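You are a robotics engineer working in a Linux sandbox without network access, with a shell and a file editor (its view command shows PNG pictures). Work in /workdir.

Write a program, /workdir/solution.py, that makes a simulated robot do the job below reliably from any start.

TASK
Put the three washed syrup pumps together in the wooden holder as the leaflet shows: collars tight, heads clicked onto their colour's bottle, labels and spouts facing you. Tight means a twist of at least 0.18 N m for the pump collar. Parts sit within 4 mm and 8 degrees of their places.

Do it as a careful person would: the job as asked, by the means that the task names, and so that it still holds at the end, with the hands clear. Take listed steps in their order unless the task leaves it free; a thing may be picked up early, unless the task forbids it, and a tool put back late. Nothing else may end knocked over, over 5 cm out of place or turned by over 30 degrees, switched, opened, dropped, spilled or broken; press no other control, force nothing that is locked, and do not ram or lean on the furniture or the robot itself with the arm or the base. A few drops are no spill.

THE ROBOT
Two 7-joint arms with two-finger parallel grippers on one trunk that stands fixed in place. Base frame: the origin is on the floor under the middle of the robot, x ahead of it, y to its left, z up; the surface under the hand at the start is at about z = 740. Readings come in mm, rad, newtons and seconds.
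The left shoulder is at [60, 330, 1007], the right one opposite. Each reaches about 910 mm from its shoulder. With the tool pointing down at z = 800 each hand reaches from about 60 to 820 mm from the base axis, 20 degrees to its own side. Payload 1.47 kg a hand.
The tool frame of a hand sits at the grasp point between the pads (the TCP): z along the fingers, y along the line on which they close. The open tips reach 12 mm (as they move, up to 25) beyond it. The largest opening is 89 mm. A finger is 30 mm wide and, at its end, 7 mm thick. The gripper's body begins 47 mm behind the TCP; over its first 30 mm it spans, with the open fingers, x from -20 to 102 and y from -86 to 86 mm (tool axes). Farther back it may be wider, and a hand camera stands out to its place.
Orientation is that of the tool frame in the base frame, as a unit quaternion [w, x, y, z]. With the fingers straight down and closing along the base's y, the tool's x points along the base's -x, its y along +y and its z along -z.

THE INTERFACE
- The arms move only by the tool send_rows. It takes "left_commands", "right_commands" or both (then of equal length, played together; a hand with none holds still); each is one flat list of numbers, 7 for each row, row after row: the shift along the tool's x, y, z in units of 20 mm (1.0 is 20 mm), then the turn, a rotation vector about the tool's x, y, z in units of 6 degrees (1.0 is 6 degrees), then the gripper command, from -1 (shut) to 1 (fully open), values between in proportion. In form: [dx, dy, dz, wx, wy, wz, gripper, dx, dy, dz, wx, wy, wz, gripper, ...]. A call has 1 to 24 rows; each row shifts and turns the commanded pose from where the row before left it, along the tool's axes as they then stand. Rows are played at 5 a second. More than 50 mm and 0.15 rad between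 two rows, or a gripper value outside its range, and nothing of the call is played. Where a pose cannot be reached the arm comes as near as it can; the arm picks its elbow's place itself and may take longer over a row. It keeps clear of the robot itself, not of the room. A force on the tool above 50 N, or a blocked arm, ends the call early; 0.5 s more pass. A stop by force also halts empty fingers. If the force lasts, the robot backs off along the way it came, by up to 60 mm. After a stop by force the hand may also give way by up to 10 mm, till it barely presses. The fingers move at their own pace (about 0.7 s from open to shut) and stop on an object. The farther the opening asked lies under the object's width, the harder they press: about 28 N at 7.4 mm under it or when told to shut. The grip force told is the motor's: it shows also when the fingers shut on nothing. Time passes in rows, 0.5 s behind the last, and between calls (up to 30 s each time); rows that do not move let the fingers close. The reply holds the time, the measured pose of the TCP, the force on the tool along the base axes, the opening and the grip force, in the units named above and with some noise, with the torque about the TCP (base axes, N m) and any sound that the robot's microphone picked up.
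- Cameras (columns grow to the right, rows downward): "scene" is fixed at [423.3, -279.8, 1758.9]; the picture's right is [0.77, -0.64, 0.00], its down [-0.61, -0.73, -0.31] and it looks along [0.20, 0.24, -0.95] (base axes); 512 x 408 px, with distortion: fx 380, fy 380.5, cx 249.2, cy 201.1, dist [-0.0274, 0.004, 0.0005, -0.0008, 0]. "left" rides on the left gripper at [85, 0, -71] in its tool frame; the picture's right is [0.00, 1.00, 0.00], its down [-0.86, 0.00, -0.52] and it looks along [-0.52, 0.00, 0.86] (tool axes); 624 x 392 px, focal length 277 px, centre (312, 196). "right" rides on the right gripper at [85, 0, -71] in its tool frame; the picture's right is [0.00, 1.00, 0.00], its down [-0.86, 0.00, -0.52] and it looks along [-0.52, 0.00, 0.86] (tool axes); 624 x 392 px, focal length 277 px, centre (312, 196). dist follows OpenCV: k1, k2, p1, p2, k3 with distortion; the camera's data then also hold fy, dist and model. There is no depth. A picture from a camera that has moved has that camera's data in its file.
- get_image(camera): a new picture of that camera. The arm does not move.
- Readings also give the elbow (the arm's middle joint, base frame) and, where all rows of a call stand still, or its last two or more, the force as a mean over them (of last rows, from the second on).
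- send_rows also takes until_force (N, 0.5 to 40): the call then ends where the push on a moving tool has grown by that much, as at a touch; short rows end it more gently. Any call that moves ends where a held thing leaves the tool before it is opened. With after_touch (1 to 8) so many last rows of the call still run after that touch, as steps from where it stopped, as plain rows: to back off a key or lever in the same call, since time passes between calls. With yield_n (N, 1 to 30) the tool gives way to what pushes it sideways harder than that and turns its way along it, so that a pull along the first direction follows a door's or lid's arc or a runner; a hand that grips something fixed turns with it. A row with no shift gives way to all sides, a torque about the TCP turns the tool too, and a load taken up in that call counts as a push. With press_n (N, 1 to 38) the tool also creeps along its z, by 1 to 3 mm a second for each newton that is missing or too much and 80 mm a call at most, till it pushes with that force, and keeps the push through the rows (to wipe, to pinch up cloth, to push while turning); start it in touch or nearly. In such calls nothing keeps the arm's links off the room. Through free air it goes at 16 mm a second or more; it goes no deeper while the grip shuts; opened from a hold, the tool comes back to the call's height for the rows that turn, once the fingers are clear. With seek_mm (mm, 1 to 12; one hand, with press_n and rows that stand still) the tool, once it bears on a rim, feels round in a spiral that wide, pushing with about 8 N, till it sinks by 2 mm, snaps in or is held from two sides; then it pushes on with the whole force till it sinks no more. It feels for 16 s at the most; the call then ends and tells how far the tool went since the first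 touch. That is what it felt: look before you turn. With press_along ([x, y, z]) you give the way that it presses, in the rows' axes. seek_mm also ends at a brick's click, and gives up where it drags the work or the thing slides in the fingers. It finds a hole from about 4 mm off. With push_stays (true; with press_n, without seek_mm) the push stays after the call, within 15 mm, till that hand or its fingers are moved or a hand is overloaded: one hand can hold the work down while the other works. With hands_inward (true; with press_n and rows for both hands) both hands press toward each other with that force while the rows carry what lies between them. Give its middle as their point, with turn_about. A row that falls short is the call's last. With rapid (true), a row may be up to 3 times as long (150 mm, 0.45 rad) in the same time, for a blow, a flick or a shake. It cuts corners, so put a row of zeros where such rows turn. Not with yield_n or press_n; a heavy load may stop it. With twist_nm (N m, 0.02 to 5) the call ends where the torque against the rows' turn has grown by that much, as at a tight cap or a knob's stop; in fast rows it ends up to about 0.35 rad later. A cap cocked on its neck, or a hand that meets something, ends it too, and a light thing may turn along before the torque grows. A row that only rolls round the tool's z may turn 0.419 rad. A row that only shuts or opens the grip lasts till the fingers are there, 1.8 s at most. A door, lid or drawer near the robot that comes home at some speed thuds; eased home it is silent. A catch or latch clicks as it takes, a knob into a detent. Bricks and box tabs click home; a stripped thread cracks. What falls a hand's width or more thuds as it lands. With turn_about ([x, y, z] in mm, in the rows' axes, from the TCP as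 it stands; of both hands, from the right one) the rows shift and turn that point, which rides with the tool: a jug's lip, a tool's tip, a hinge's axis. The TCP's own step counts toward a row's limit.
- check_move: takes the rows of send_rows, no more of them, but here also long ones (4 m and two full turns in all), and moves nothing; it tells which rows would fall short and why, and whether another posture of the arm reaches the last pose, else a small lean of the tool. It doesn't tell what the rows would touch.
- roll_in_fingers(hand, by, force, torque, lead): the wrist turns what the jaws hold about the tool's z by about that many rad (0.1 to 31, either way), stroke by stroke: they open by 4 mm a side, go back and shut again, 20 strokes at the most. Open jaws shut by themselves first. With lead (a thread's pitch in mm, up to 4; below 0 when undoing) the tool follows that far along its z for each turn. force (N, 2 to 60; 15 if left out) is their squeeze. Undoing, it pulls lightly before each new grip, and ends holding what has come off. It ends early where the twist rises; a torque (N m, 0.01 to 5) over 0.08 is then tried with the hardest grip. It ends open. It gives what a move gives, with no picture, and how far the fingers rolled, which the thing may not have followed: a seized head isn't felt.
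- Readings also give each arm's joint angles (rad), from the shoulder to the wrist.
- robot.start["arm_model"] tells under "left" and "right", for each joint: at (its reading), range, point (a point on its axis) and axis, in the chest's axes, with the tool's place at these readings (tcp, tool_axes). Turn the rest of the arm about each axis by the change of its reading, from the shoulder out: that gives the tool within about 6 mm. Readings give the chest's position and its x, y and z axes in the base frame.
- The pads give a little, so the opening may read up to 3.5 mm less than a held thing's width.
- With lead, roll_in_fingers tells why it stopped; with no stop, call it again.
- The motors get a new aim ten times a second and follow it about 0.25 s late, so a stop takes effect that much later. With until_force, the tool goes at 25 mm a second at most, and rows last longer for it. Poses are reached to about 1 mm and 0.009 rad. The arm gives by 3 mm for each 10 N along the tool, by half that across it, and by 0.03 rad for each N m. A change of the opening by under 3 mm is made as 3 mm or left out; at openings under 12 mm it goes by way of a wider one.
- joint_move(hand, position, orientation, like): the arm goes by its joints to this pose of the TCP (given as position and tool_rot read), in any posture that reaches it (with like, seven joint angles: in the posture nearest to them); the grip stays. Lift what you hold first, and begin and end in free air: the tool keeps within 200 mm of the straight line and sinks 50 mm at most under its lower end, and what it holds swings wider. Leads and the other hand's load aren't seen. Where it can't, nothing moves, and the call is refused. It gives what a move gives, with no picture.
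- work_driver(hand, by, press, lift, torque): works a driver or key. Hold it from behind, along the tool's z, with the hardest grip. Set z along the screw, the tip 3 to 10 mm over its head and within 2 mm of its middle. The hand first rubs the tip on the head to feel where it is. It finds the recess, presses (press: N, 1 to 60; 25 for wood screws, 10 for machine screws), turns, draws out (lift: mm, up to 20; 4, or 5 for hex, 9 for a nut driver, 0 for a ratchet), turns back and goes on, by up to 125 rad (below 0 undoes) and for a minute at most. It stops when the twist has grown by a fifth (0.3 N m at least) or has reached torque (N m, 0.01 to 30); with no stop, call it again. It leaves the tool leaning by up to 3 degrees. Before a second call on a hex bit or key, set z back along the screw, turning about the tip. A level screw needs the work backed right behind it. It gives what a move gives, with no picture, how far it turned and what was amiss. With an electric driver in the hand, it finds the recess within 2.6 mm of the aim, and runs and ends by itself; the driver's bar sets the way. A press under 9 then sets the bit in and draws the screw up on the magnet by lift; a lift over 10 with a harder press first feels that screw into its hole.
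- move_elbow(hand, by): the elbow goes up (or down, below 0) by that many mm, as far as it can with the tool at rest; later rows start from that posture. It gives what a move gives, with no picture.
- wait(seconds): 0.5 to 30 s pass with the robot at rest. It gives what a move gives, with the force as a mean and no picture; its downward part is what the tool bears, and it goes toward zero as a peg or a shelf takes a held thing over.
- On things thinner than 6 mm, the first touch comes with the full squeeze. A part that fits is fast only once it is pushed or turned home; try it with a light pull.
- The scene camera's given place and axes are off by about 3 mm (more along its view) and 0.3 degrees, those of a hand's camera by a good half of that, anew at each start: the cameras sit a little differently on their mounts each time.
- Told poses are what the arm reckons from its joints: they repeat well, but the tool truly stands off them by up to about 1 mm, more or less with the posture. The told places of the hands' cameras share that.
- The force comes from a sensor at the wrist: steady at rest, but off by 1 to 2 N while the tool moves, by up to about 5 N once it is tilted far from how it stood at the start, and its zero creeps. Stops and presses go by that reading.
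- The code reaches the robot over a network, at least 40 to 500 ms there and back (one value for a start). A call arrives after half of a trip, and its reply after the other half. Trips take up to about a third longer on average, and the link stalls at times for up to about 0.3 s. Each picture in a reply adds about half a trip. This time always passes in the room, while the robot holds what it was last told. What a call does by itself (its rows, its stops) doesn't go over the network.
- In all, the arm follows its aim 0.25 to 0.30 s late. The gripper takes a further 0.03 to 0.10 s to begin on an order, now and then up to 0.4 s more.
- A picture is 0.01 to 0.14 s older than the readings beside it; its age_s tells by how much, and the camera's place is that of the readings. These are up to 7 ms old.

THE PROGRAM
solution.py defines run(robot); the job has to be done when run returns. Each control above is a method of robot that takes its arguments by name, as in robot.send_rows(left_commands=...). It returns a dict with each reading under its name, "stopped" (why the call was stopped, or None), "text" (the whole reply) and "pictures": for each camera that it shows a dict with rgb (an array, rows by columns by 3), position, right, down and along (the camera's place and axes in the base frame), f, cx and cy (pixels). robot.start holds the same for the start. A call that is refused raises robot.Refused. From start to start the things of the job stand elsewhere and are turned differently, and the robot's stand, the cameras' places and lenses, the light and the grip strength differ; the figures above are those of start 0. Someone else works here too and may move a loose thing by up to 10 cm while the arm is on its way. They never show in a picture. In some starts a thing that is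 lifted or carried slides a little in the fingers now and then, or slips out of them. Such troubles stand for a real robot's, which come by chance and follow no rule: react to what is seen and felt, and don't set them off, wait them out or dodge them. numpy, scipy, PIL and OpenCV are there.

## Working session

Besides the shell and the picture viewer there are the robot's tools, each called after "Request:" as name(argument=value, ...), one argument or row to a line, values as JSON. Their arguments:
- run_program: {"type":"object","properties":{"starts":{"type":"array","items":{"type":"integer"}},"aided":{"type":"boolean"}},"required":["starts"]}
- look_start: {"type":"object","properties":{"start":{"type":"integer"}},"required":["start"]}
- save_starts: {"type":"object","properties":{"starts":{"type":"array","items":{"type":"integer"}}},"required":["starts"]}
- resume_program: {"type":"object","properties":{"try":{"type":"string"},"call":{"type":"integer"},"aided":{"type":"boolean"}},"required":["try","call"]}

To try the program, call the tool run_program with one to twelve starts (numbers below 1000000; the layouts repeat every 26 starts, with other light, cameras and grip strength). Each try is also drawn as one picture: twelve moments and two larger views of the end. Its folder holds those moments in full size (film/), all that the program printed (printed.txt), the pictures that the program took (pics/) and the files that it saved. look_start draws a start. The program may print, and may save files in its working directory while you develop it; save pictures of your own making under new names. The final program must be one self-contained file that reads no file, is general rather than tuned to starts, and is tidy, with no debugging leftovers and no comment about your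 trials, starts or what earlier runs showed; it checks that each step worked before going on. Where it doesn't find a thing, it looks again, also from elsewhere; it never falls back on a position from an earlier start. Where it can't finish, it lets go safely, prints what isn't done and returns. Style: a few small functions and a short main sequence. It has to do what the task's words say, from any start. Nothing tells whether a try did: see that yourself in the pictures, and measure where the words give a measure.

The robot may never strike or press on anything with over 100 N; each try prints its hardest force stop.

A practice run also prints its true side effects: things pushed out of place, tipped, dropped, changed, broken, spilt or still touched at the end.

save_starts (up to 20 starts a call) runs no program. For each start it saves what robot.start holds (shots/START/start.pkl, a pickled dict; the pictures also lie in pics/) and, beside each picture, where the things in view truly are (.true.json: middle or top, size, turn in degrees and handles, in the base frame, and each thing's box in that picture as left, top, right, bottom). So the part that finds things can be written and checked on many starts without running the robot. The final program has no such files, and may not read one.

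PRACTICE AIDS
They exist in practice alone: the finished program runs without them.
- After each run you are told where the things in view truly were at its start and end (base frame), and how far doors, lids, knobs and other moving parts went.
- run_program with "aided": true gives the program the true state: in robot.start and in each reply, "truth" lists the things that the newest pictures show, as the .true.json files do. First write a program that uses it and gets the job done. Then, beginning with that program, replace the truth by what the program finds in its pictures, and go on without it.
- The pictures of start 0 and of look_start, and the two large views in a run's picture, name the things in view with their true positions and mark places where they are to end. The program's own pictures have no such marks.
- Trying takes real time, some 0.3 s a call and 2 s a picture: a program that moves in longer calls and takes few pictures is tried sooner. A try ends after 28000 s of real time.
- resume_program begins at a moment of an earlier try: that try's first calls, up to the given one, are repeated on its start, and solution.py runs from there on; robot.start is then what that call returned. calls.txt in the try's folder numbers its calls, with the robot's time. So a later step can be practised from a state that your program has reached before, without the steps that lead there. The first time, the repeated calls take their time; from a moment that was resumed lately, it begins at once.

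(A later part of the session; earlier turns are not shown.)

View /workdir/v/a.png

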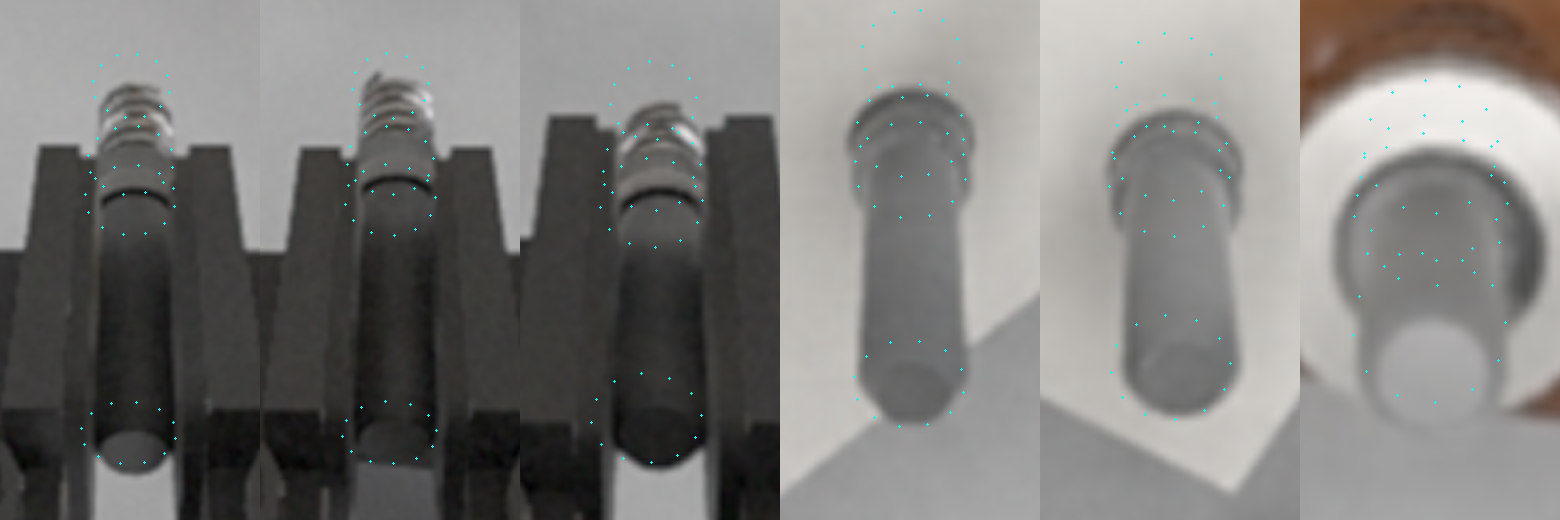

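```bash
cd /workdir && cat build.sh && cat src/a_head.py src/b_shapes.py src/c_room.py
```

```text
#!/bin/bash
cd /workdir; cat src/*.py > core.py
"""Puts three syrup pumps together in their wooden holder, in the order of the leaflet.

The right hand does all the fitting, with a fresh close look before each grip and each fit. A part that it can't
take from straight above is first carried to a free spot by whichever hand reaches it.
Lengths are in mm and angles in degrees. A part's frame has its origin at the foot of its axis, z up along the
axis and x toward the label or spout.
"""
from dataclasses import dataclass, field
from itertools import product

import cv2
import numpy as np
from scipy.ndimage import gaussian_filter1d
from scipy.spatial import ConvexHull
from scipy.spatial.transform import Rotation

TABLE = 740.0
HOLDER_TOP = TABLE + 35.5
POCKET_PITCH = 90.0
COLOURS = ('yellow', 'red', 'green')  # from left to right, as the leaflet shows them
HEIGHT = {'bottle': 126, 'barrel': 125, 'piston': 64, 'collar': 27, 'head': 24}
SEAT = {'bottle': TABLE + 4, 'barrel': TABLE + 14, 'piston': TABLE + 109, 'collar': TABLE + 114.5, 'head': TABLE + 161}
SHOULDER = {'left': np.array([60, 330, 1007.0]), 'right': np.array([60, -330, 1007.0])}
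WIDE = 89.0
UP = np.array([0, 0, 1.0])


class Trouble(Exception):
    """A step did not work out; it may be tried again."""


# ---------------------------------------------------------------- frames

def frame(position=(0, 0, 0), yaw=0.0, pitch=0.0, roll=0.0):
    """A 4 x 4 pose, turned about z, then about its own y, then about its own x."""
    pose = np.eye(4)
    pose[:3, :3] = Rotation.from_euler('ZYX', [yaw, pitch, roll], degrees=True).as_matrix()
    pose[:3, 3] = position
    return pose


def tool_frame(position, yaw, lean=0.0, roll=0.0):
    """A tool pose with the camera toward yaw and the fingers down, swung toward yaw by lean."""
    pose = np.eye(4)
    pose[:3, :3] = Rotation.from_euler('ZXY', [yaw, roll, -lean], degrees=True).as_matrix() * [1, -1, -1]
    pose[:3, 3] = position
    return pose


def tool_angles(pose):
    """The yaw, lean and roll of tool_frame."""
    yaw, roll, pitch = Rotation.from_matrix(pose[:3, :3] * [1, -1, -1]).as_euler('ZXY', degrees=True)
    return np.array([yaw, -pitch, roll])


def shifted(pose, by):
    pose = pose.copy()
    pose[:3, 3] += by
    return pose


def at_height(pose, z):
    return shifted(pose, UP * (z - pose[2, 3]))


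def apply(pose, points):
    return np.asarray(points, float) @ pose[:3, :3].T + pose[:3, 3]


def wrap(angle):
    return (angle + 180) % 360 - 180


def yaw_of(pose):
    return np.degrees(np.arctan2(pose[1, 0], pose[0, 0]))


def tilt_of(pose):
    return np.degrees(np.arccos(np.clip(pose[2, 2], -1, 1)))


def gap(pose, other):
    """The level distance between two poses."""
    return np.hypot(*(pose[:2, 3] - other[:2, 3]))


def outward(side, position):
    """The direction in which a point lies from a shoulder."""
    return np.degrees(np.arctan2(position[1] - SHOULDER[side][1], position[0] - SHOULDER[side][0]))


@dataclass(eq=False)
class Thing:
    kind: str
    pose: np.ndarray
    colour: str = None
    score: float = 0.0



# ---------------------------------------------------------------- shapes of the things

def oblong(length, width, z, corner=0.0, y=0.0):
    """A level outline with these half sizes and rounded corners."""
    angles = np.radians(np.arange(5, 360, 10) if corner else np.arange(45, 360, 90))
    way = np.column_stack([np.cos(angles), np.sin(angles)])
    points = np.sign(way) * [length - corner, width - corner] + corner * way + [0, y]
    return np.column_stack([points, np.full(len(points), z)])


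def ring(radius, z):
    return oblong(radius, radius, z, radius)


class Solid:
    """A convex body between two outlines, of which those named in rims show as edges."""

    def __init__(self, low, high, rims=(0, 1)):
        self.ends, self.rims = np.array([low, high]), rims
        self.corners = np.vstack(self.ends)
        self.middle = self.corners.mean(axis=0)
        self.radius = np.linalg.norm(self.corners - self.middle, axis=1).max()
        self.planes = np.unique(ConvexHull(self.corners).equations.round(4), axis=0)

    def edges(self, eye):
        """The lines that may show from this viewpoint, as pairs of points."""
        low, high = self.ends
        facing = np.sum(np.cross(np.roll(low, -1, 0) - low, high - low) * (eye - low), axis=1) > 0
        turning = (facing != np.roll(facing, 1)) | (len(low) == 4)
        return np.concatenate([np.stack([low, high], 1)[turning]] + [loop(self.ends[k]) for k in self.rims])

    def hides(self, points, eye):
        depth = points @ self.planes[:, :3].T + self.planes[:, 3] + 0.15
        slope = (eye - points) @ self.planes[:, :3].T
        crossing = -depth / np.where(slope == 0, 1e-9, slope)
        enters = np.where(slope < 0, crossing, 0).max(axis=1).clip(0)
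        leaves = np.where(slope >= 0, crossing, 1).min(axis=1).clip(None, 1)
        return enters < leaves


def loop(outline):
    return np.stack([outline, np.roll(outline, -1, 0)], 1)


def rod(radius, low, high, rims=(0, 1)):
    return Solid(ring(radius, low), ring(radius, high), rims)


def slab(length, width, low, high):
    return Solid(oblong(length, width, low), oblong(length, width, high))


def pipe(radius, start, end):
    way = np.subtract(end, start)
    pose = frame(start, pitch=np.degrees(np.arctan2(way[0], way[2])))
    return Solid(apply(pose, ring(radius, 0)), apply(pose, ring(radius, np.linalg.norm(way))), ())


SOLIDS = {
    'bottle': [Solid(oblong(24.3, 24.3, 3, 7), oblong(24.3, 24.3, 96, 7), (0,)),
               Solid(oblong(24.3, 24.3, 96, 7), oblong(20.7, 20.7, 103, 7), ()), rod(13.4, 103, 126, (1,))],
    'barrel': [rod(3.3, 0, 76, (0,)), Solid(ring(5, 82), ring(10.2, 92), ()), rod(10.2, 92, 116.4, ()), rod(13.7, 116.4, 125.2)],
    'piston': [rod(5.75, 0, 19, (0,)), rod(6.5, 19, 27.6), rod(4.8, 27.6, 64.2, (1,))],
    'collar': [Solid(ring(17.85, 0.4), ring(17.5, 26.1))],
    'head': [rod(8.7, 0, 12.3, (0,)), rod(12.9, 12.3, 23.7), pipe(3.1, (12, 0, 18.4), (46.5, 0, 17.2)),
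             pipe(3, (46.5, 0, 17.2), (46.5, 0, 9))],
    'holder': [slab(37.5, 134.4, 0, 35.5)],
    'stand': [slab(85, 25, 127, 130), slab(85, 40, 0, 3)] + [Solid(*(oblong(1.5, 25, z) + (x, 0, 0) for z in (3, 127))) for x in (-83.5, 83.5)],
    'rack': [slab(80, 25, 0, 24)],
    'board': [slab(85, 25, 0, 12)],
    'leaflet': [Solid(oblong(110, 235, 0) + (105, 0, 0), oblong(110, 235, 105) + (105, 0, 0)),
                Solid(oblong(100, 220, 100) + (115, 0, 0), oblong(20, 220, 380) + (195, 0, 0))],
}
HOLES = {'bottle': [ring(10.9, 126)], 'barrel': [ring(8.3, 125.2)], 'collar': [ring(5.4, 27.2)], 'head': [ring(5, 0)],
         'holder': [oblong(26, 26, 35.5, y=y) for y in (-POCKET_PITCH, 0, POCKET_PITCH)]}


def tip_reach(opening):
    """How far the fingertips stand beyond the TCP; they swing forward as they close."""
    return np.sqrt(55 ** 2 - (opening / 2 - 9) ** 2) - 30


def finger_solids(opening):
    """Bodies in the tool frame that amply cover the pads and their links."""
    y, tip = opening / 2, tip_reach(opening)
    outlines = [(16, 5.5, tip + 2, y + 4), (17, 10, tip - 40, y + 8.5), (17, 13, tip - 48, y + 12), (17, 22, -62, 42)]
    return [Solid(*(oblong(length, width, z, y=side * middle) for length, width, z, middle in pair))
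            for side in (-1, 1) for pair in zip(outlines, outlines[1:])]

# ---------------------------------------------------------------- clearance and reach

# Upright blocks that cover each thing: middle x and y, half length, half width, corner radius, top.
BLOCKS = {
    'bottle': [(0, 0, 25, 25, 6, 103), (0, 0, 14, 14, 14, 126)],
    'barrel': [(0, 0, 14, 14, 14, 125)],
    'piston': [(0, 0, 6, 6, 6, 64)],
    'collar': [(0, 0, 18, 18, 18, 27)],
    'head': [(0, 0, 13, 13, 13, 24), (30, 0, 20, 3.5, 3.5, 21)],
    'holder': [(0, 0, 38, 135, 0, 36)],
    'stand': [(0, 0, 86, 26, 0, 130), (0, 0, 86, 41, 0, 4)],
    'rack': [(0, 0, 80, 25, 0, 24)],
    'board': [(0, 0, 85, 25, 0, 12)] + [(x, 0, 5, 5, 5, 32) for x in (-58, 0, 58)],
    'leaflet': [(125, 0, 125, 232, 0, 100)] + [(172 + 12 * k, 0, 150 - 12 * k, 216, 0, 140 + 40 * k) for k in range(8)],
}


def blocks_of(things):
    """Rows of x, y, yaw (rad), half length, half width, corner radius, top."""
    rows = [(0, 0, 0, 2000, 2000, 0, TABLE)]
    for thing in things:
        for x, y, *size, top in BLOCKS[thing.kind]:
            middle = apply(thing.pose, (x, y, top))
            rows.append((*middle[:2], np.radians(yaw_of(thing.pose)), *size, middle[2]))
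    return np.array(rows)


def distances(points, blocks):
    """From each point to each block; below 0 inside."""
    x, y, yaw, length, width, corner, top = blocks.T
    dx, dy = points[:, :1] - x, points[:, 1:2] - y
    u = np.abs(dx * np.cos(yaw) + dy * np.sin(yaw)) - length + corner
    v = np.abs(dy * np.cos(yaw) - dx * np.sin(yaw)) - width + corner
    beside = np.hypot(np.maximum(u, 0), np.maximum(v, 0)) + np.minimum(np.maximum(u, v), 0) - corner
    above = points[:, 2:] - top
    return np.hypot(np.maximum(beside, 0), np.maximum(above, 0)) + np.minimum(np.maximum(beside, above), 0)


def finger_balls(opening):
    """Balls (x, y, z, radius) in the tool frame that cover the fingers."""
    y, tip = opening / 2, tip_reach(opening)
    one = [(x, y + 3.5, tip - 4, 4) for x in (-11, -4, 4, 11)]
    one += [(x, y + 6.5, tip - back, 7) for x in (-9, 0, 9) for back in (15, 27, 39)]
    one += [(0, y + 9 + 27 * k, (tip - 48) * (1 - k) - 58 * k, 10) for k in (0, 0.33, 0.67, 1)]
    return np.array([(x, s * y, z, r) for x, y, z, r in one for s in (-1, 1)])


BODY_BALLS = np.array(
    [(x, y, -57, 11) for x in (-11, 11) for y in (-44, -22, 0, 22, 44)]
    + [(0, y, -80, 27) for y in (-30, 0, 30)] + [(0, y, z, 36) for y in (-18, 18) for z in (-110, -135)]
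    + [(0, 0, z, 42) for z in (-170, -210, -255)] + [(93, 0, -80, 25), (66, 0, -105, 10)])


def wrist_of(side, pose):
    """Where the wrist joint stands, and the direction from the tool's axis to it."""
    along, behind = pose[:3, 2], pose[:3, 3] - 247 * pose[:3, 2]
    inward = (SHOULDER[side] - behind) * [1, 1, 0]
    inward -= along * (inward @ along)
    inward /= np.linalg.norm(inward)
    return behind + 76 * inward, inward


def reach_left(side, pose):
    """How much farther the arm could stretch; below 0 where the pose is out of its reach."""
    wrist, inward = wrist_of(side, pose)
    span = np.linalg.norm(wrist - SHOULDER[side])
    if pose[:3, 0] @ inward > np.cos(np.radians(14)) or span < 190:
        return -1.0
    return 646 - span


def clearance(side, pose, opening, blocks, own):
    """The least room round the hand and wrist. The fingers may come close to what they stand over or are to grip."""
    fingers = finger_balls(opening)
    points = apply(pose, fingers[:, :3])
    beside = blocks[blocks[:, 6] > np.min(points[:, 2] - fingers[:, 3])]
    room = np.min(distances(points, beside) - fingers[:, 3:], initial=99)
    wrist, inward = wrist_of(side, pose)
    across = np.cross(inward, pose[:3, 2])
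    points = np.vstack([apply(pose, BODY_BALLS[:, :3]), wrist + 45 * across, wrist - 45 * across])
    radii = np.append(BODY_BALLS[:, 3], [52, 52])
    to_own = np.min(distances(points, own) - radii[:, None])
    return min(room, np.min(distances(points, blocks) - radii[:, None]), 4 * to_own)


# ---------------------------------------------------------------- choosing a grip

HANDY = 25  # the cost up to which a part is fitted from where it stands


@dataclass
class Grip:
    """A way to hold a part: the tool's pose in the part's frame, and the width between the pads."""
    side: str
    offset: np.ndarray
    width: float
    opening: float
    cost: float = 0.0


def grip_offset(point, yaw, lean, width):
    """The tool pose whose pads reach down to the given point, with the upright line over it well between them."""
    pose = tool_frame((0, 0, 0), yaw, lean)
    corner = apply(pose, (-11 * np.sign(lean + 1e-6), 0, tip_reach(width) - 4)) - 4 * UP
    inset = np.sign(lean + 1e-6) * np.interp(abs(lean), [0, 40, 60], [11, 0, -3])
    return shifted(pose, point - corner - inset * frame(yaw=yaw)[:3, 0])


def holds_on(kind, for_fitting):
    """Where the pads may go on an upright part: lowest point, width, yaws in the part's frame, and a cost."""
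    around = np.arange(0, 360, 15)
    if kind == 'bottle':
        body = [((0, 0, 70), 49, (0, 90, 180, 270), 0)]
        return body if for_fitting else body + [((0, 0, 108), 27, around, 6)]
    if kind == 'head':
        disc = [((0, 0, 4), 26, (off, off + 180), abs(off) / 5) for off in (0, -14, 14, -26, 26)]
        return disc if for_fitting else disc + [((18, 0, 3), 62.5, (-90, 90), 25)]
    return [{'barrel': ((0, 0, 117), 27, around, 0), 'piston': ((0, 0, 34), 10, around, 0), 'collar': ((0, 0, 4), 35.5, around, 0)}[kind]]


def travel_height(things):
    """The height over which nothing stands in the way."""
    return max([TABLE + 139] + [t.pose[2, 3] + HEIGHT[t.kind] for t in things if t.kind in HEIGHT]) + 18


class Site:
    """A part standing among the other things."""

    def __init__(self, part, others):
        stack = [t for t in others if t.kind in HEIGHT and gap(t.pose, part.pose) < 8]
        self.part, self.rise = part, travel_height(others) - part.pose[2, 3]
        self.blocks, self.own = blocks_of(t for t in others if t not in stack), blocks_of([part, *stack])[1:]

    def awkwardness(self, grip, turn=0):
        """What it costs to hold the part here and lift it straight up; infinite where that can't be done."""
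        pose = self.part.pose @ frame(yaw=turn) @ grip.offset
        stretch = min(reach_left(grip.side, pose), reach_left(grip.side, shifted(pose, UP * self.rise)))
        yaw, lean, _ = tool_angles(pose)
        askew = abs(wrap(yaw - outward(grip.side, pose[:3, 3])))
        if stretch < 0 or (abs(lean) > 25 and askew > 110 - lean):
            return np.inf
        room = clearance(grip.side, pose, grip.opening, self.blocks, self.own)
        if room < 2:
            return np.inf
        return 2 * max(0, 16 - room) + 0.3 * max(0, 30 - stretch) + 0.03 * askew + 0.15 * max(0, askew - 140)

    def best_turn(self, grip):
        """The least cost of a grip here, and the turn of the part that gives it. Only round parts may be turned."""
        turns = (0,) if self.part.kind in ('bottle', 'head') else range(0, 360, 20)
        return min((self.awkwardness(grip, turn), turn) for turn in turns)

    def grips(self, for_fitting):
        """The grips with which the part can be lifted, the best first."""
        sides, leans = SHOULDER, (0, -10, 10, -20, 20, 30, 40, 50, 60)
        if for_fitting:
            sides, leans = ['right'], (0, -10, 10, 20, 30) if self.part.kind in ('barrel', 'piston') else (0,)
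        grips = []
        for side, lean, (point, width, yaws, cost) in product(sides, leans, holds_on(self.part.kind, for_fitting)):
            for yaw, (spare, narrow) in product(yaws, ((20, 0), (11, 8))):
                grip = Grip(side, grip_offset(point, yaw, lean, width), width, min(width + spare, WIDE))
                grip.cost = self.awkwardness(grip) + cost + narrow + 0.3 * abs(lean)
                grips.append(grip)
        return sorted((grip for grip in grips if grip.cost < np.inf), key=lambda grip: grip.cost)


def fitting_grip(part, seat, others):
    """The best grip of the right hand that takes a part from where it stands to its seat, or None."""
    grips, there = Site(part, others).grips(True)[:16], Site(Thing(part.kind, seat), others)
    for grip in grips:
        grip.cost += there.best_turn(grip)[0]
    return min((grip for grip in grips if grip.cost < np.inf), key=lambda grip: grip.cost, default=None)


def free_spots(things, near):
    """Places on the table that the right hand reaches from above, the roomy and near ones first."""
    holder = next(t for t in things if t.kind == 'holder')
    spots = np.array([(x, y, TABLE + 1) for x in range(330, 740, 25) for y in holder.pose[1, 3] + np.arange(-500, 500, 25)])
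    room = distances(spots, blocks_of(things)[1:]).min(axis=1)
    usable = (room > 45) & (np.linalg.norm(spots - SHOULDER['right'], axis=1) < 690)
    order = np.argsort(0.1 * np.linalg.norm(spots - near, axis=1)[usable] - np.minimum(room[usable], 95))
    return spots[usable][order] - UP


def plan_set_down(part, grip, seat, others, later):
    """The cost and pose of a free spot at which a part so held can be set down, to be fitted from there later on."""
    best = (np.inf, None)
    for spot, turn in product(free_spots([part, *later], part.pose[:3, 3])[:36:3], (0, -30, 30, -60, 60, -90, 90)):
        moved = Thing(part.kind, frame(spot, outward(grip.side, spot) + turn - tool_angles(grip.offset)[0]))
        cost = Site(moved, others).awkwardness(grip)
        if cost < best[0] and (then := fitting_grip(moved, seat, later)) and cost + then.cost < best[0]:
            best = (cost + then.cost, moved.pose)
            if best[0] < 15:
                break
    return best


def plan_relay(part, seat, others, later):
    """A grip for a part, and the pose in which to set it down."""
    for grip in Site(part, others).grips(False)[:40:4]:
        cost, pose = plan_set_down(part, grip, seat, others, later)
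        if cost < HANDY:
            return grip, pose
    raise Trouble(f'there is no way to take the {part.kind}')
```

```bash
cd /workdir && cat src/d_hand.py src/e_view.py
```

```text
# ---------------------------------------------------------------- moving a hand

def line(side, start, end, step=40.0):
    """Poses from start to end, a row apart. The wrist turns the way round that keeps it off its stop."""
    ends = []
    for pose in (start, end):
        yaw, lean, roll = tool_angles(pose)
        ahead = outward(side, pose[:3, 3])
        ends.append(np.array([*pose[:3, 3], ahead + wrap(yaw - ahead), lean, roll]))
    change = ends[1] - ends[0]
    count = int(max(np.linalg.norm(change[:3]) / step, np.linalg.norm(change[3:]) / 8)) + 1
    return [tool_frame(p[:3], *p[3:]) for p in np.linspace(*ends, count + 1)[1:]]


class Hand:
    def __init__(self, robot, side):
        self.robot, self.side, self.reply = robot, side, robot.start
        self.asked, self.mount_error = WIDE, np.eye(4)
        self.part = self.grip = None

    def reading(self, name):
        return self.reply[f'{self.side}_{name}']

    @property
    def pose(self):
        pose = frame(self.reading('position'))
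        pose[:3, :3] = Rotation.from_quat(np.roll(self.reading('tool_rot'), -1)).as_matrix()
        return pose

    def play(self, poses, **options):
        """Goes through the poses, and tells whether it got to the last without being stopped."""
        steps = [np.linalg.inv(a) @ b for a, b in zip([self.pose] + poses, poses)]
        rows = [[*s[:3, 3] / 20, *Rotation.from_matrix(s[:3, :3]).as_rotvec(degrees=True) / 6, 2 * self.asked / WIDE - 1]
                for s in steps]
        for first in range(0, len(rows), 24):
            commands = {f'{self.side}_commands': np.ravel(rows[first:first + 24]).tolist()}
            self.reply = self.robot.send_rows(**commands, **options)
            self.follow_part()
            if self.reply['stopped']:
                return False
        return True

    def follow_part(self):
        if self.part:
            self.part.pose = self.pose @ np.linalg.inv(self.grip.offset)
            if self.reading('opening') < self.grip.width - 5:
                kind, self.part = self.part.kind, None
                raise Trouble(f'the {kind} slipped out of the fingers')

    def move(self, *poses, within=3.0):
        """Goes through free air, and corrects the last pose till it is within so many mm."""
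        path = [pose for start, end in zip([self.pose, *poses], poses) for pose in line(self.side, start, end)]
        for _ in range(4):
            if not self.play(path + [poses[-1]]):
                raise Trouble(f'the {self.side} hand was stopped: {self.reply["stopped"]}')
            miss = np.linalg.norm(apply(self.pose, (0, 0, 40)) - apply(poses[-1], (0, 0, 40)))
            if miss < within:
                return
            path = line(self.side, self.pose, poses[-1])
        if miss > 3:
            raise Trouble(f'the {self.side} hand fell short by {miss:.0f} mm')

    def feel(self, pose, force=5.0, step=3.0):
        """Goes slowly to a pose or to a touch, and tells how many mm it stayed above that pose."""
        self.play(line(self.side, self.pose, pose, step), until_force=force)
        return self.pose[2, 3] - pose[2, 3]

    def rise(self, by):
        self.play(line(self.side, self.pose, shifted(self.pose, UP * by), 15))

    def open_to(self, opening):
        self.asked = opening
        self.play([self.pose])

    def let_go(self):
        self.part = None
        self.open_to(self.grip.opening)

    def take_posture(self, pose):
        quaternion = np.roll(Rotation.from_matrix(pose[:3, :3]).as_quat(), 1)
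        self.reply = self.robot.joint_move(hand=self.side, position=pose[:3, 3].tolist(), orientation=quaternion.tolist(),
                                           like=[0, 0, 0, 1.8, 0, 1.3, 0])

    def look(self):
        picture = self.robot.get_image(camera=self.side)['pictures'][self.side]
        return View(picture, self.pose, self.reading('opening'), self.mount_error)

    def lowest(self, pose):
        """The height of the lowest point of the fingers, or of what they hold, with the tool at this pose."""
        points = apply(pose, list(product((-15, 15), (-50, 50), (25,))))
        if self.part:
            corners = np.vstack([solid.corners for solid in SOLIDS[self.part.kind]])
            points = np.vstack([points, apply(pose @ np.linalg.inv(self.grip.offset), corners)])
        return points[:, 2].min()


# ---------------------------------------------------------------- pictures

# Each tone's span of hue, saturation and brightness, the table's brightness being 1.
TONES = {
    'red': ((-12, 8), (0.25, 1), (0.3, 9)), 'brown': ((8, 25), (0.22, 1), (0.12, 1.3)), 'wood': ((25, 38), (0.28, 1), (0.25, 9)),
    'yellow': ((38, 58), (0.3, 1), (0.35, 9)), 'green': ((100, 165), (0.17, 1), (0.25, 9)),
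    'black': ((-180, 180), (0, 0.25), (0, 0.6)), 'dark': ((-180, 180), (0, 0.15), (0.3, 0.8)), 'white': ((-180, 180), (0, 0.14), (1.3, 9)),
}


def bodies_of(things):
    return [(thing.pose, solid) for thing in things for solid in SOLIDS[thing.kind]]


class View:
    """A picture from a hand's camera, with its colours told as multiples of the table's grey."""

    def __init__(self, picture, tool, opening, mount_error):
        self.focal, self.centre = picture['f'], np.array([picture['cx'], picture['cy']]) - 0.5
        self.camera = np.eye(4)
        self.camera[:3] = np.column_stack([picture[name] for name in ('right', 'down', 'along', 'position')])
        self.camera = self.camera @ mount_error
        self.tool, self.fingers = tool, [(tool, solid) for solid in finger_solids(opening)]
        self.rgb = cv2.GaussianBlur(np.asarray(picture['rgb'], np.float32), (0, 0), 0.6)
        top = self.rgb.max(axis=2)
        greyish = (self.clear_of([]) > 0) & (np.ptp(self.rgb, axis=2) < 0.3 * top) & (top > 50)
        self.rgb /= np.median(self.rgb[greyish], axis=0)
        self.hsv = cv2.cvtColor(self.rgb, cv2.COLOR_RGB2HSV)
        self.hsv[..., 0] = wrap(self.hsv[..., 0])

    @property
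    def eye(self):
        return self.camera[:3, 3]

    def project(self, points, nudge=np.eye(4)):
        back = np.linalg.inv(self.camera @ nudge).astype(points.dtype)
        local = points @ back[:3, :3].T + back[:3, 3]
        return self.centre + self.focal * local[..., :2] / np.maximum(local[..., 2:], 1)

    def shows(self, pixels, margin=3):
        return np.all(np.abs(pixels - self.centre) < self.centre - margin, axis=-1)

    def tone(self, name):
        low, high = np.array(TONES[name], float).T
        return np.float32(cv2.inRange(self.hsv, low, high) > 0)

    def clear_of(self, things):
        """1 at the pixels that show neither the fingers nor these things."""
        clear = np.ones(self.rgb.shape[:2], np.float32)
        for pose, solid in self.fingers + bodies_of(things):
            cv2.fillConvexPoly(clear, cv2.convexHull(np.int32(self.project(apply(pose, solid.corners)))), 0)
        return cv2.erode(clear, np.ones((5, 5)))

    def sees(self, points, bodies):
        """Which of the points lie in the picture with nothing in front of them."""
        seen = self.shows(self.project(points))
        sight = points.mean(axis=0) - self.eye
        for pose, solid in self.fingers + bodies:
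            middle = apply(pose, solid.middle) - self.eye
            aside = np.linalg.norm(middle - sight * np.clip(middle @ sight / (sight @ sight), 0, 1))
            if seen.any() and aside < solid.radius + np.linalg.norm(np.ptp(points, axis=0)) / 2:
                back = np.linalg.inv(pose)
                seen[seen] = ~solid.hides(apply(back, points[seen]), apply(back, self.eye))
        return seen


def sample(image, pixels):
    pixels = np.float32(np.clip(pixels, -9, 9999))
    return cv2.remap(image, pixels[..., 0], pixels[..., 1], cv2.INTER_LINEAR)


# ---------------------------------------------------------------- fitting a shape to the edges in pictures

REACH = np.arange(-20, 20.25, 0.5)  # the pixels across an expected edge at which the real one is sought


def nudged(by):
    """A pose from three shifts and three small turns."""
    pose = frame(by[:3])
    pose[:3, :3] = Rotation.from_rotvec(by[3:], degrees=True).as_matrix()
    return pose


def visible_edges(thing, view, bodies):
    """Points on the thing's edges as the view should show them, their directions in the picture, and their lengths."""
    eye = apply(np.linalg.inv(thing.pose), view.eye)
    lines = [solid.edges(eye) for solid in SOLIDS[thing.kind]] + [loop(hole) for hole in HOLES.get(thing.kind, [])]
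    lines = apply(thing.pose, np.concatenate(lines))
    spans = np.diff(view.project(lines), axis=1)[:, 0]
    lengths = np.linalg.norm(spans, axis=1) + 1e-6
    counts = np.ceil(np.minimum(lengths, 600) / 4).astype(int)
    index = np.repeat(np.arange(len(lines)), counts)
    share = np.concatenate([(np.arange(n) + 0.5) / n for n in counts])[:, None]
    points = lines[index, 0] * (1 - share) + lines[index, 1] * share
    seen = view.sees(points, bodies + bodies_of([thing]))
    index = index[seen]
    return points[seen], spans[index] / lengths[index, None], np.minimum(lengths / counts, 4)[index]


def edge_evidence(thing, view, bodies, pivot):
    """For each edge point: the contrast met across it, how it shifts with the thing and the camera, and its length."""
    points, along, lengths = visible_edges(thing, view, bodies)
    if len(points) < 8:
        return None
    pixels, across = view.project(points), along[:, ::-1] * [1, -1]
    scan = pixels[:, None] + REACH[:, None] * across[:, None]
    colours = sum(sample(view.rgb, scan + side * along[:, None]) for side in (-1.2, 0, 1.2)) / 3
    contrast = np.linalg.norm(np.gradient(colours, 0.5, axis=1), axis=2) * view.shows(scan, 1)
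    contrast = gaussian_filter1d(contrast, 1, axis=1) / np.sqrt(colours.max(axis=2).mean(axis=1, keepdims=True) + 0.05)
    steps = [nudged(by) for by in 0.1 * np.eye(6)]
    moved = [view.project(apply(pivot @ step @ np.linalg.inv(pivot), points)) for step in steps]
    moved += [view.project(points, step) for step in steps]
    return contrast, np.einsum('kij,ij->ik', np.array(moved) - pixels, across) / 0.1, lengths


def best_guess(contrast, shifts, lengths):
    """Tries many changes of pose, ever closer round the best, for the one that lays the most edge on contrast."""
    table, rows = np.minimum(contrast, 0.15) * lengths[:, None], np.arange(len(lengths))[:, None]
    dice, best = np.random.default_rng(0).normal(size=(400, shifts.shape[1])), np.zeros(shifts.shape[1])
    dice[0] = 0
    for scale, blur in ((1, 3), (0.5, 2), (0.25, 1)):
        tries = best + scale * dice
        columns = np.clip(np.round((shifts @ tries.T - REACH[0]) / 0.5), 0, len(REACH) - 1).astype(int)
        sums = gaussian_filter1d(table, blur, axis=1)[rows, columns].sum(axis=0)
        best = tries[np.argmax(sums * (1 - 0.01 * np.sum(tries ** 2, axis=1)))]
    return best


def nearest_edges(contrast, expected):
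    """Where the clearest edge near each expected place lies, and how clear it is."""
    before, middle, after = contrast[:, :-2], contrast[:, 1:-1], contrast[:, 2:]
    peaks = np.where((middle > before) & (middle >= after), middle, 0)
    columns = np.argmax(np.sqrt(peaks) * np.exp(-((REACH[1:-1] - expected[:, None]) / 2.5) ** 2), axis=1)
    a, b, c = (side[np.arange(len(columns)), columns] for side in (before, middle, after))
    return REACH[columns + 1] + 0.25 * (a - c) / np.minimum(a - 2 * b + c, -1e-6), b


def fit(thing, views, others, spread, pivot=None, camera_spread=np.zeros(6)):
    """Moves a thing onto its edges in the views, and scores it by the share of them that were found.

    spread tells how far it may be off along and about the axes of pivot: by default level ones through its middle.
    With camera_spread the views' camera is corrected too, and that correction is returned.
    """
    if pivot is None:
        pivot = frame(apply(thing.pose, (0, 0, HEIGHT.get(thing.kind, 0) / 2)))
    spreads, bodies = np.append(spread, camera_spread), bodies_of(others)
    start, so_far, correction, thing.score = thing.pose, np.zeros(12), np.eye(4), 0.0
    for round_ in range(3):
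        evidence = [found for found in (edge_evidence(thing, view, bodies, pivot) for view in views) if found]
        if not evidence:
            break
        contrast, shifts, lengths = (np.concatenate(part) for part in zip(*evidence))
        shifts = shifts * spreads
        change = np.zeros(12) if round_ else best_guess(contrast, shifts, lengths)
        for _ in range(4):
            places, clearness = nearest_edges(contrast, shifts @ change)
            misses = places - shifts @ change
            weights = 0.5 * lengths * np.clip(clearness / 0.06 - 0.25, 0, 1) / (1 + (misses / 0.7) ** 2) ** 2
            change = np.linalg.solve(shifts.T * weights @ shifts + np.eye(12), shifts.T * weights @ places - so_far)
        so_far += change
        thing.pose = pivot @ nudged((so_far * spreads)[:6]) @ np.linalg.inv(pivot) @ start
        thing.score = lengths @ ((np.abs(misses) < 1) & (clearness > 0.035)) / (lengths.sum() + 15)
        for view in views:
            view.camera = view.camera @ nudged((change * spreads)[6:])
        correction = correction @ nudged((change * spreads)[6:])
    return correction
```

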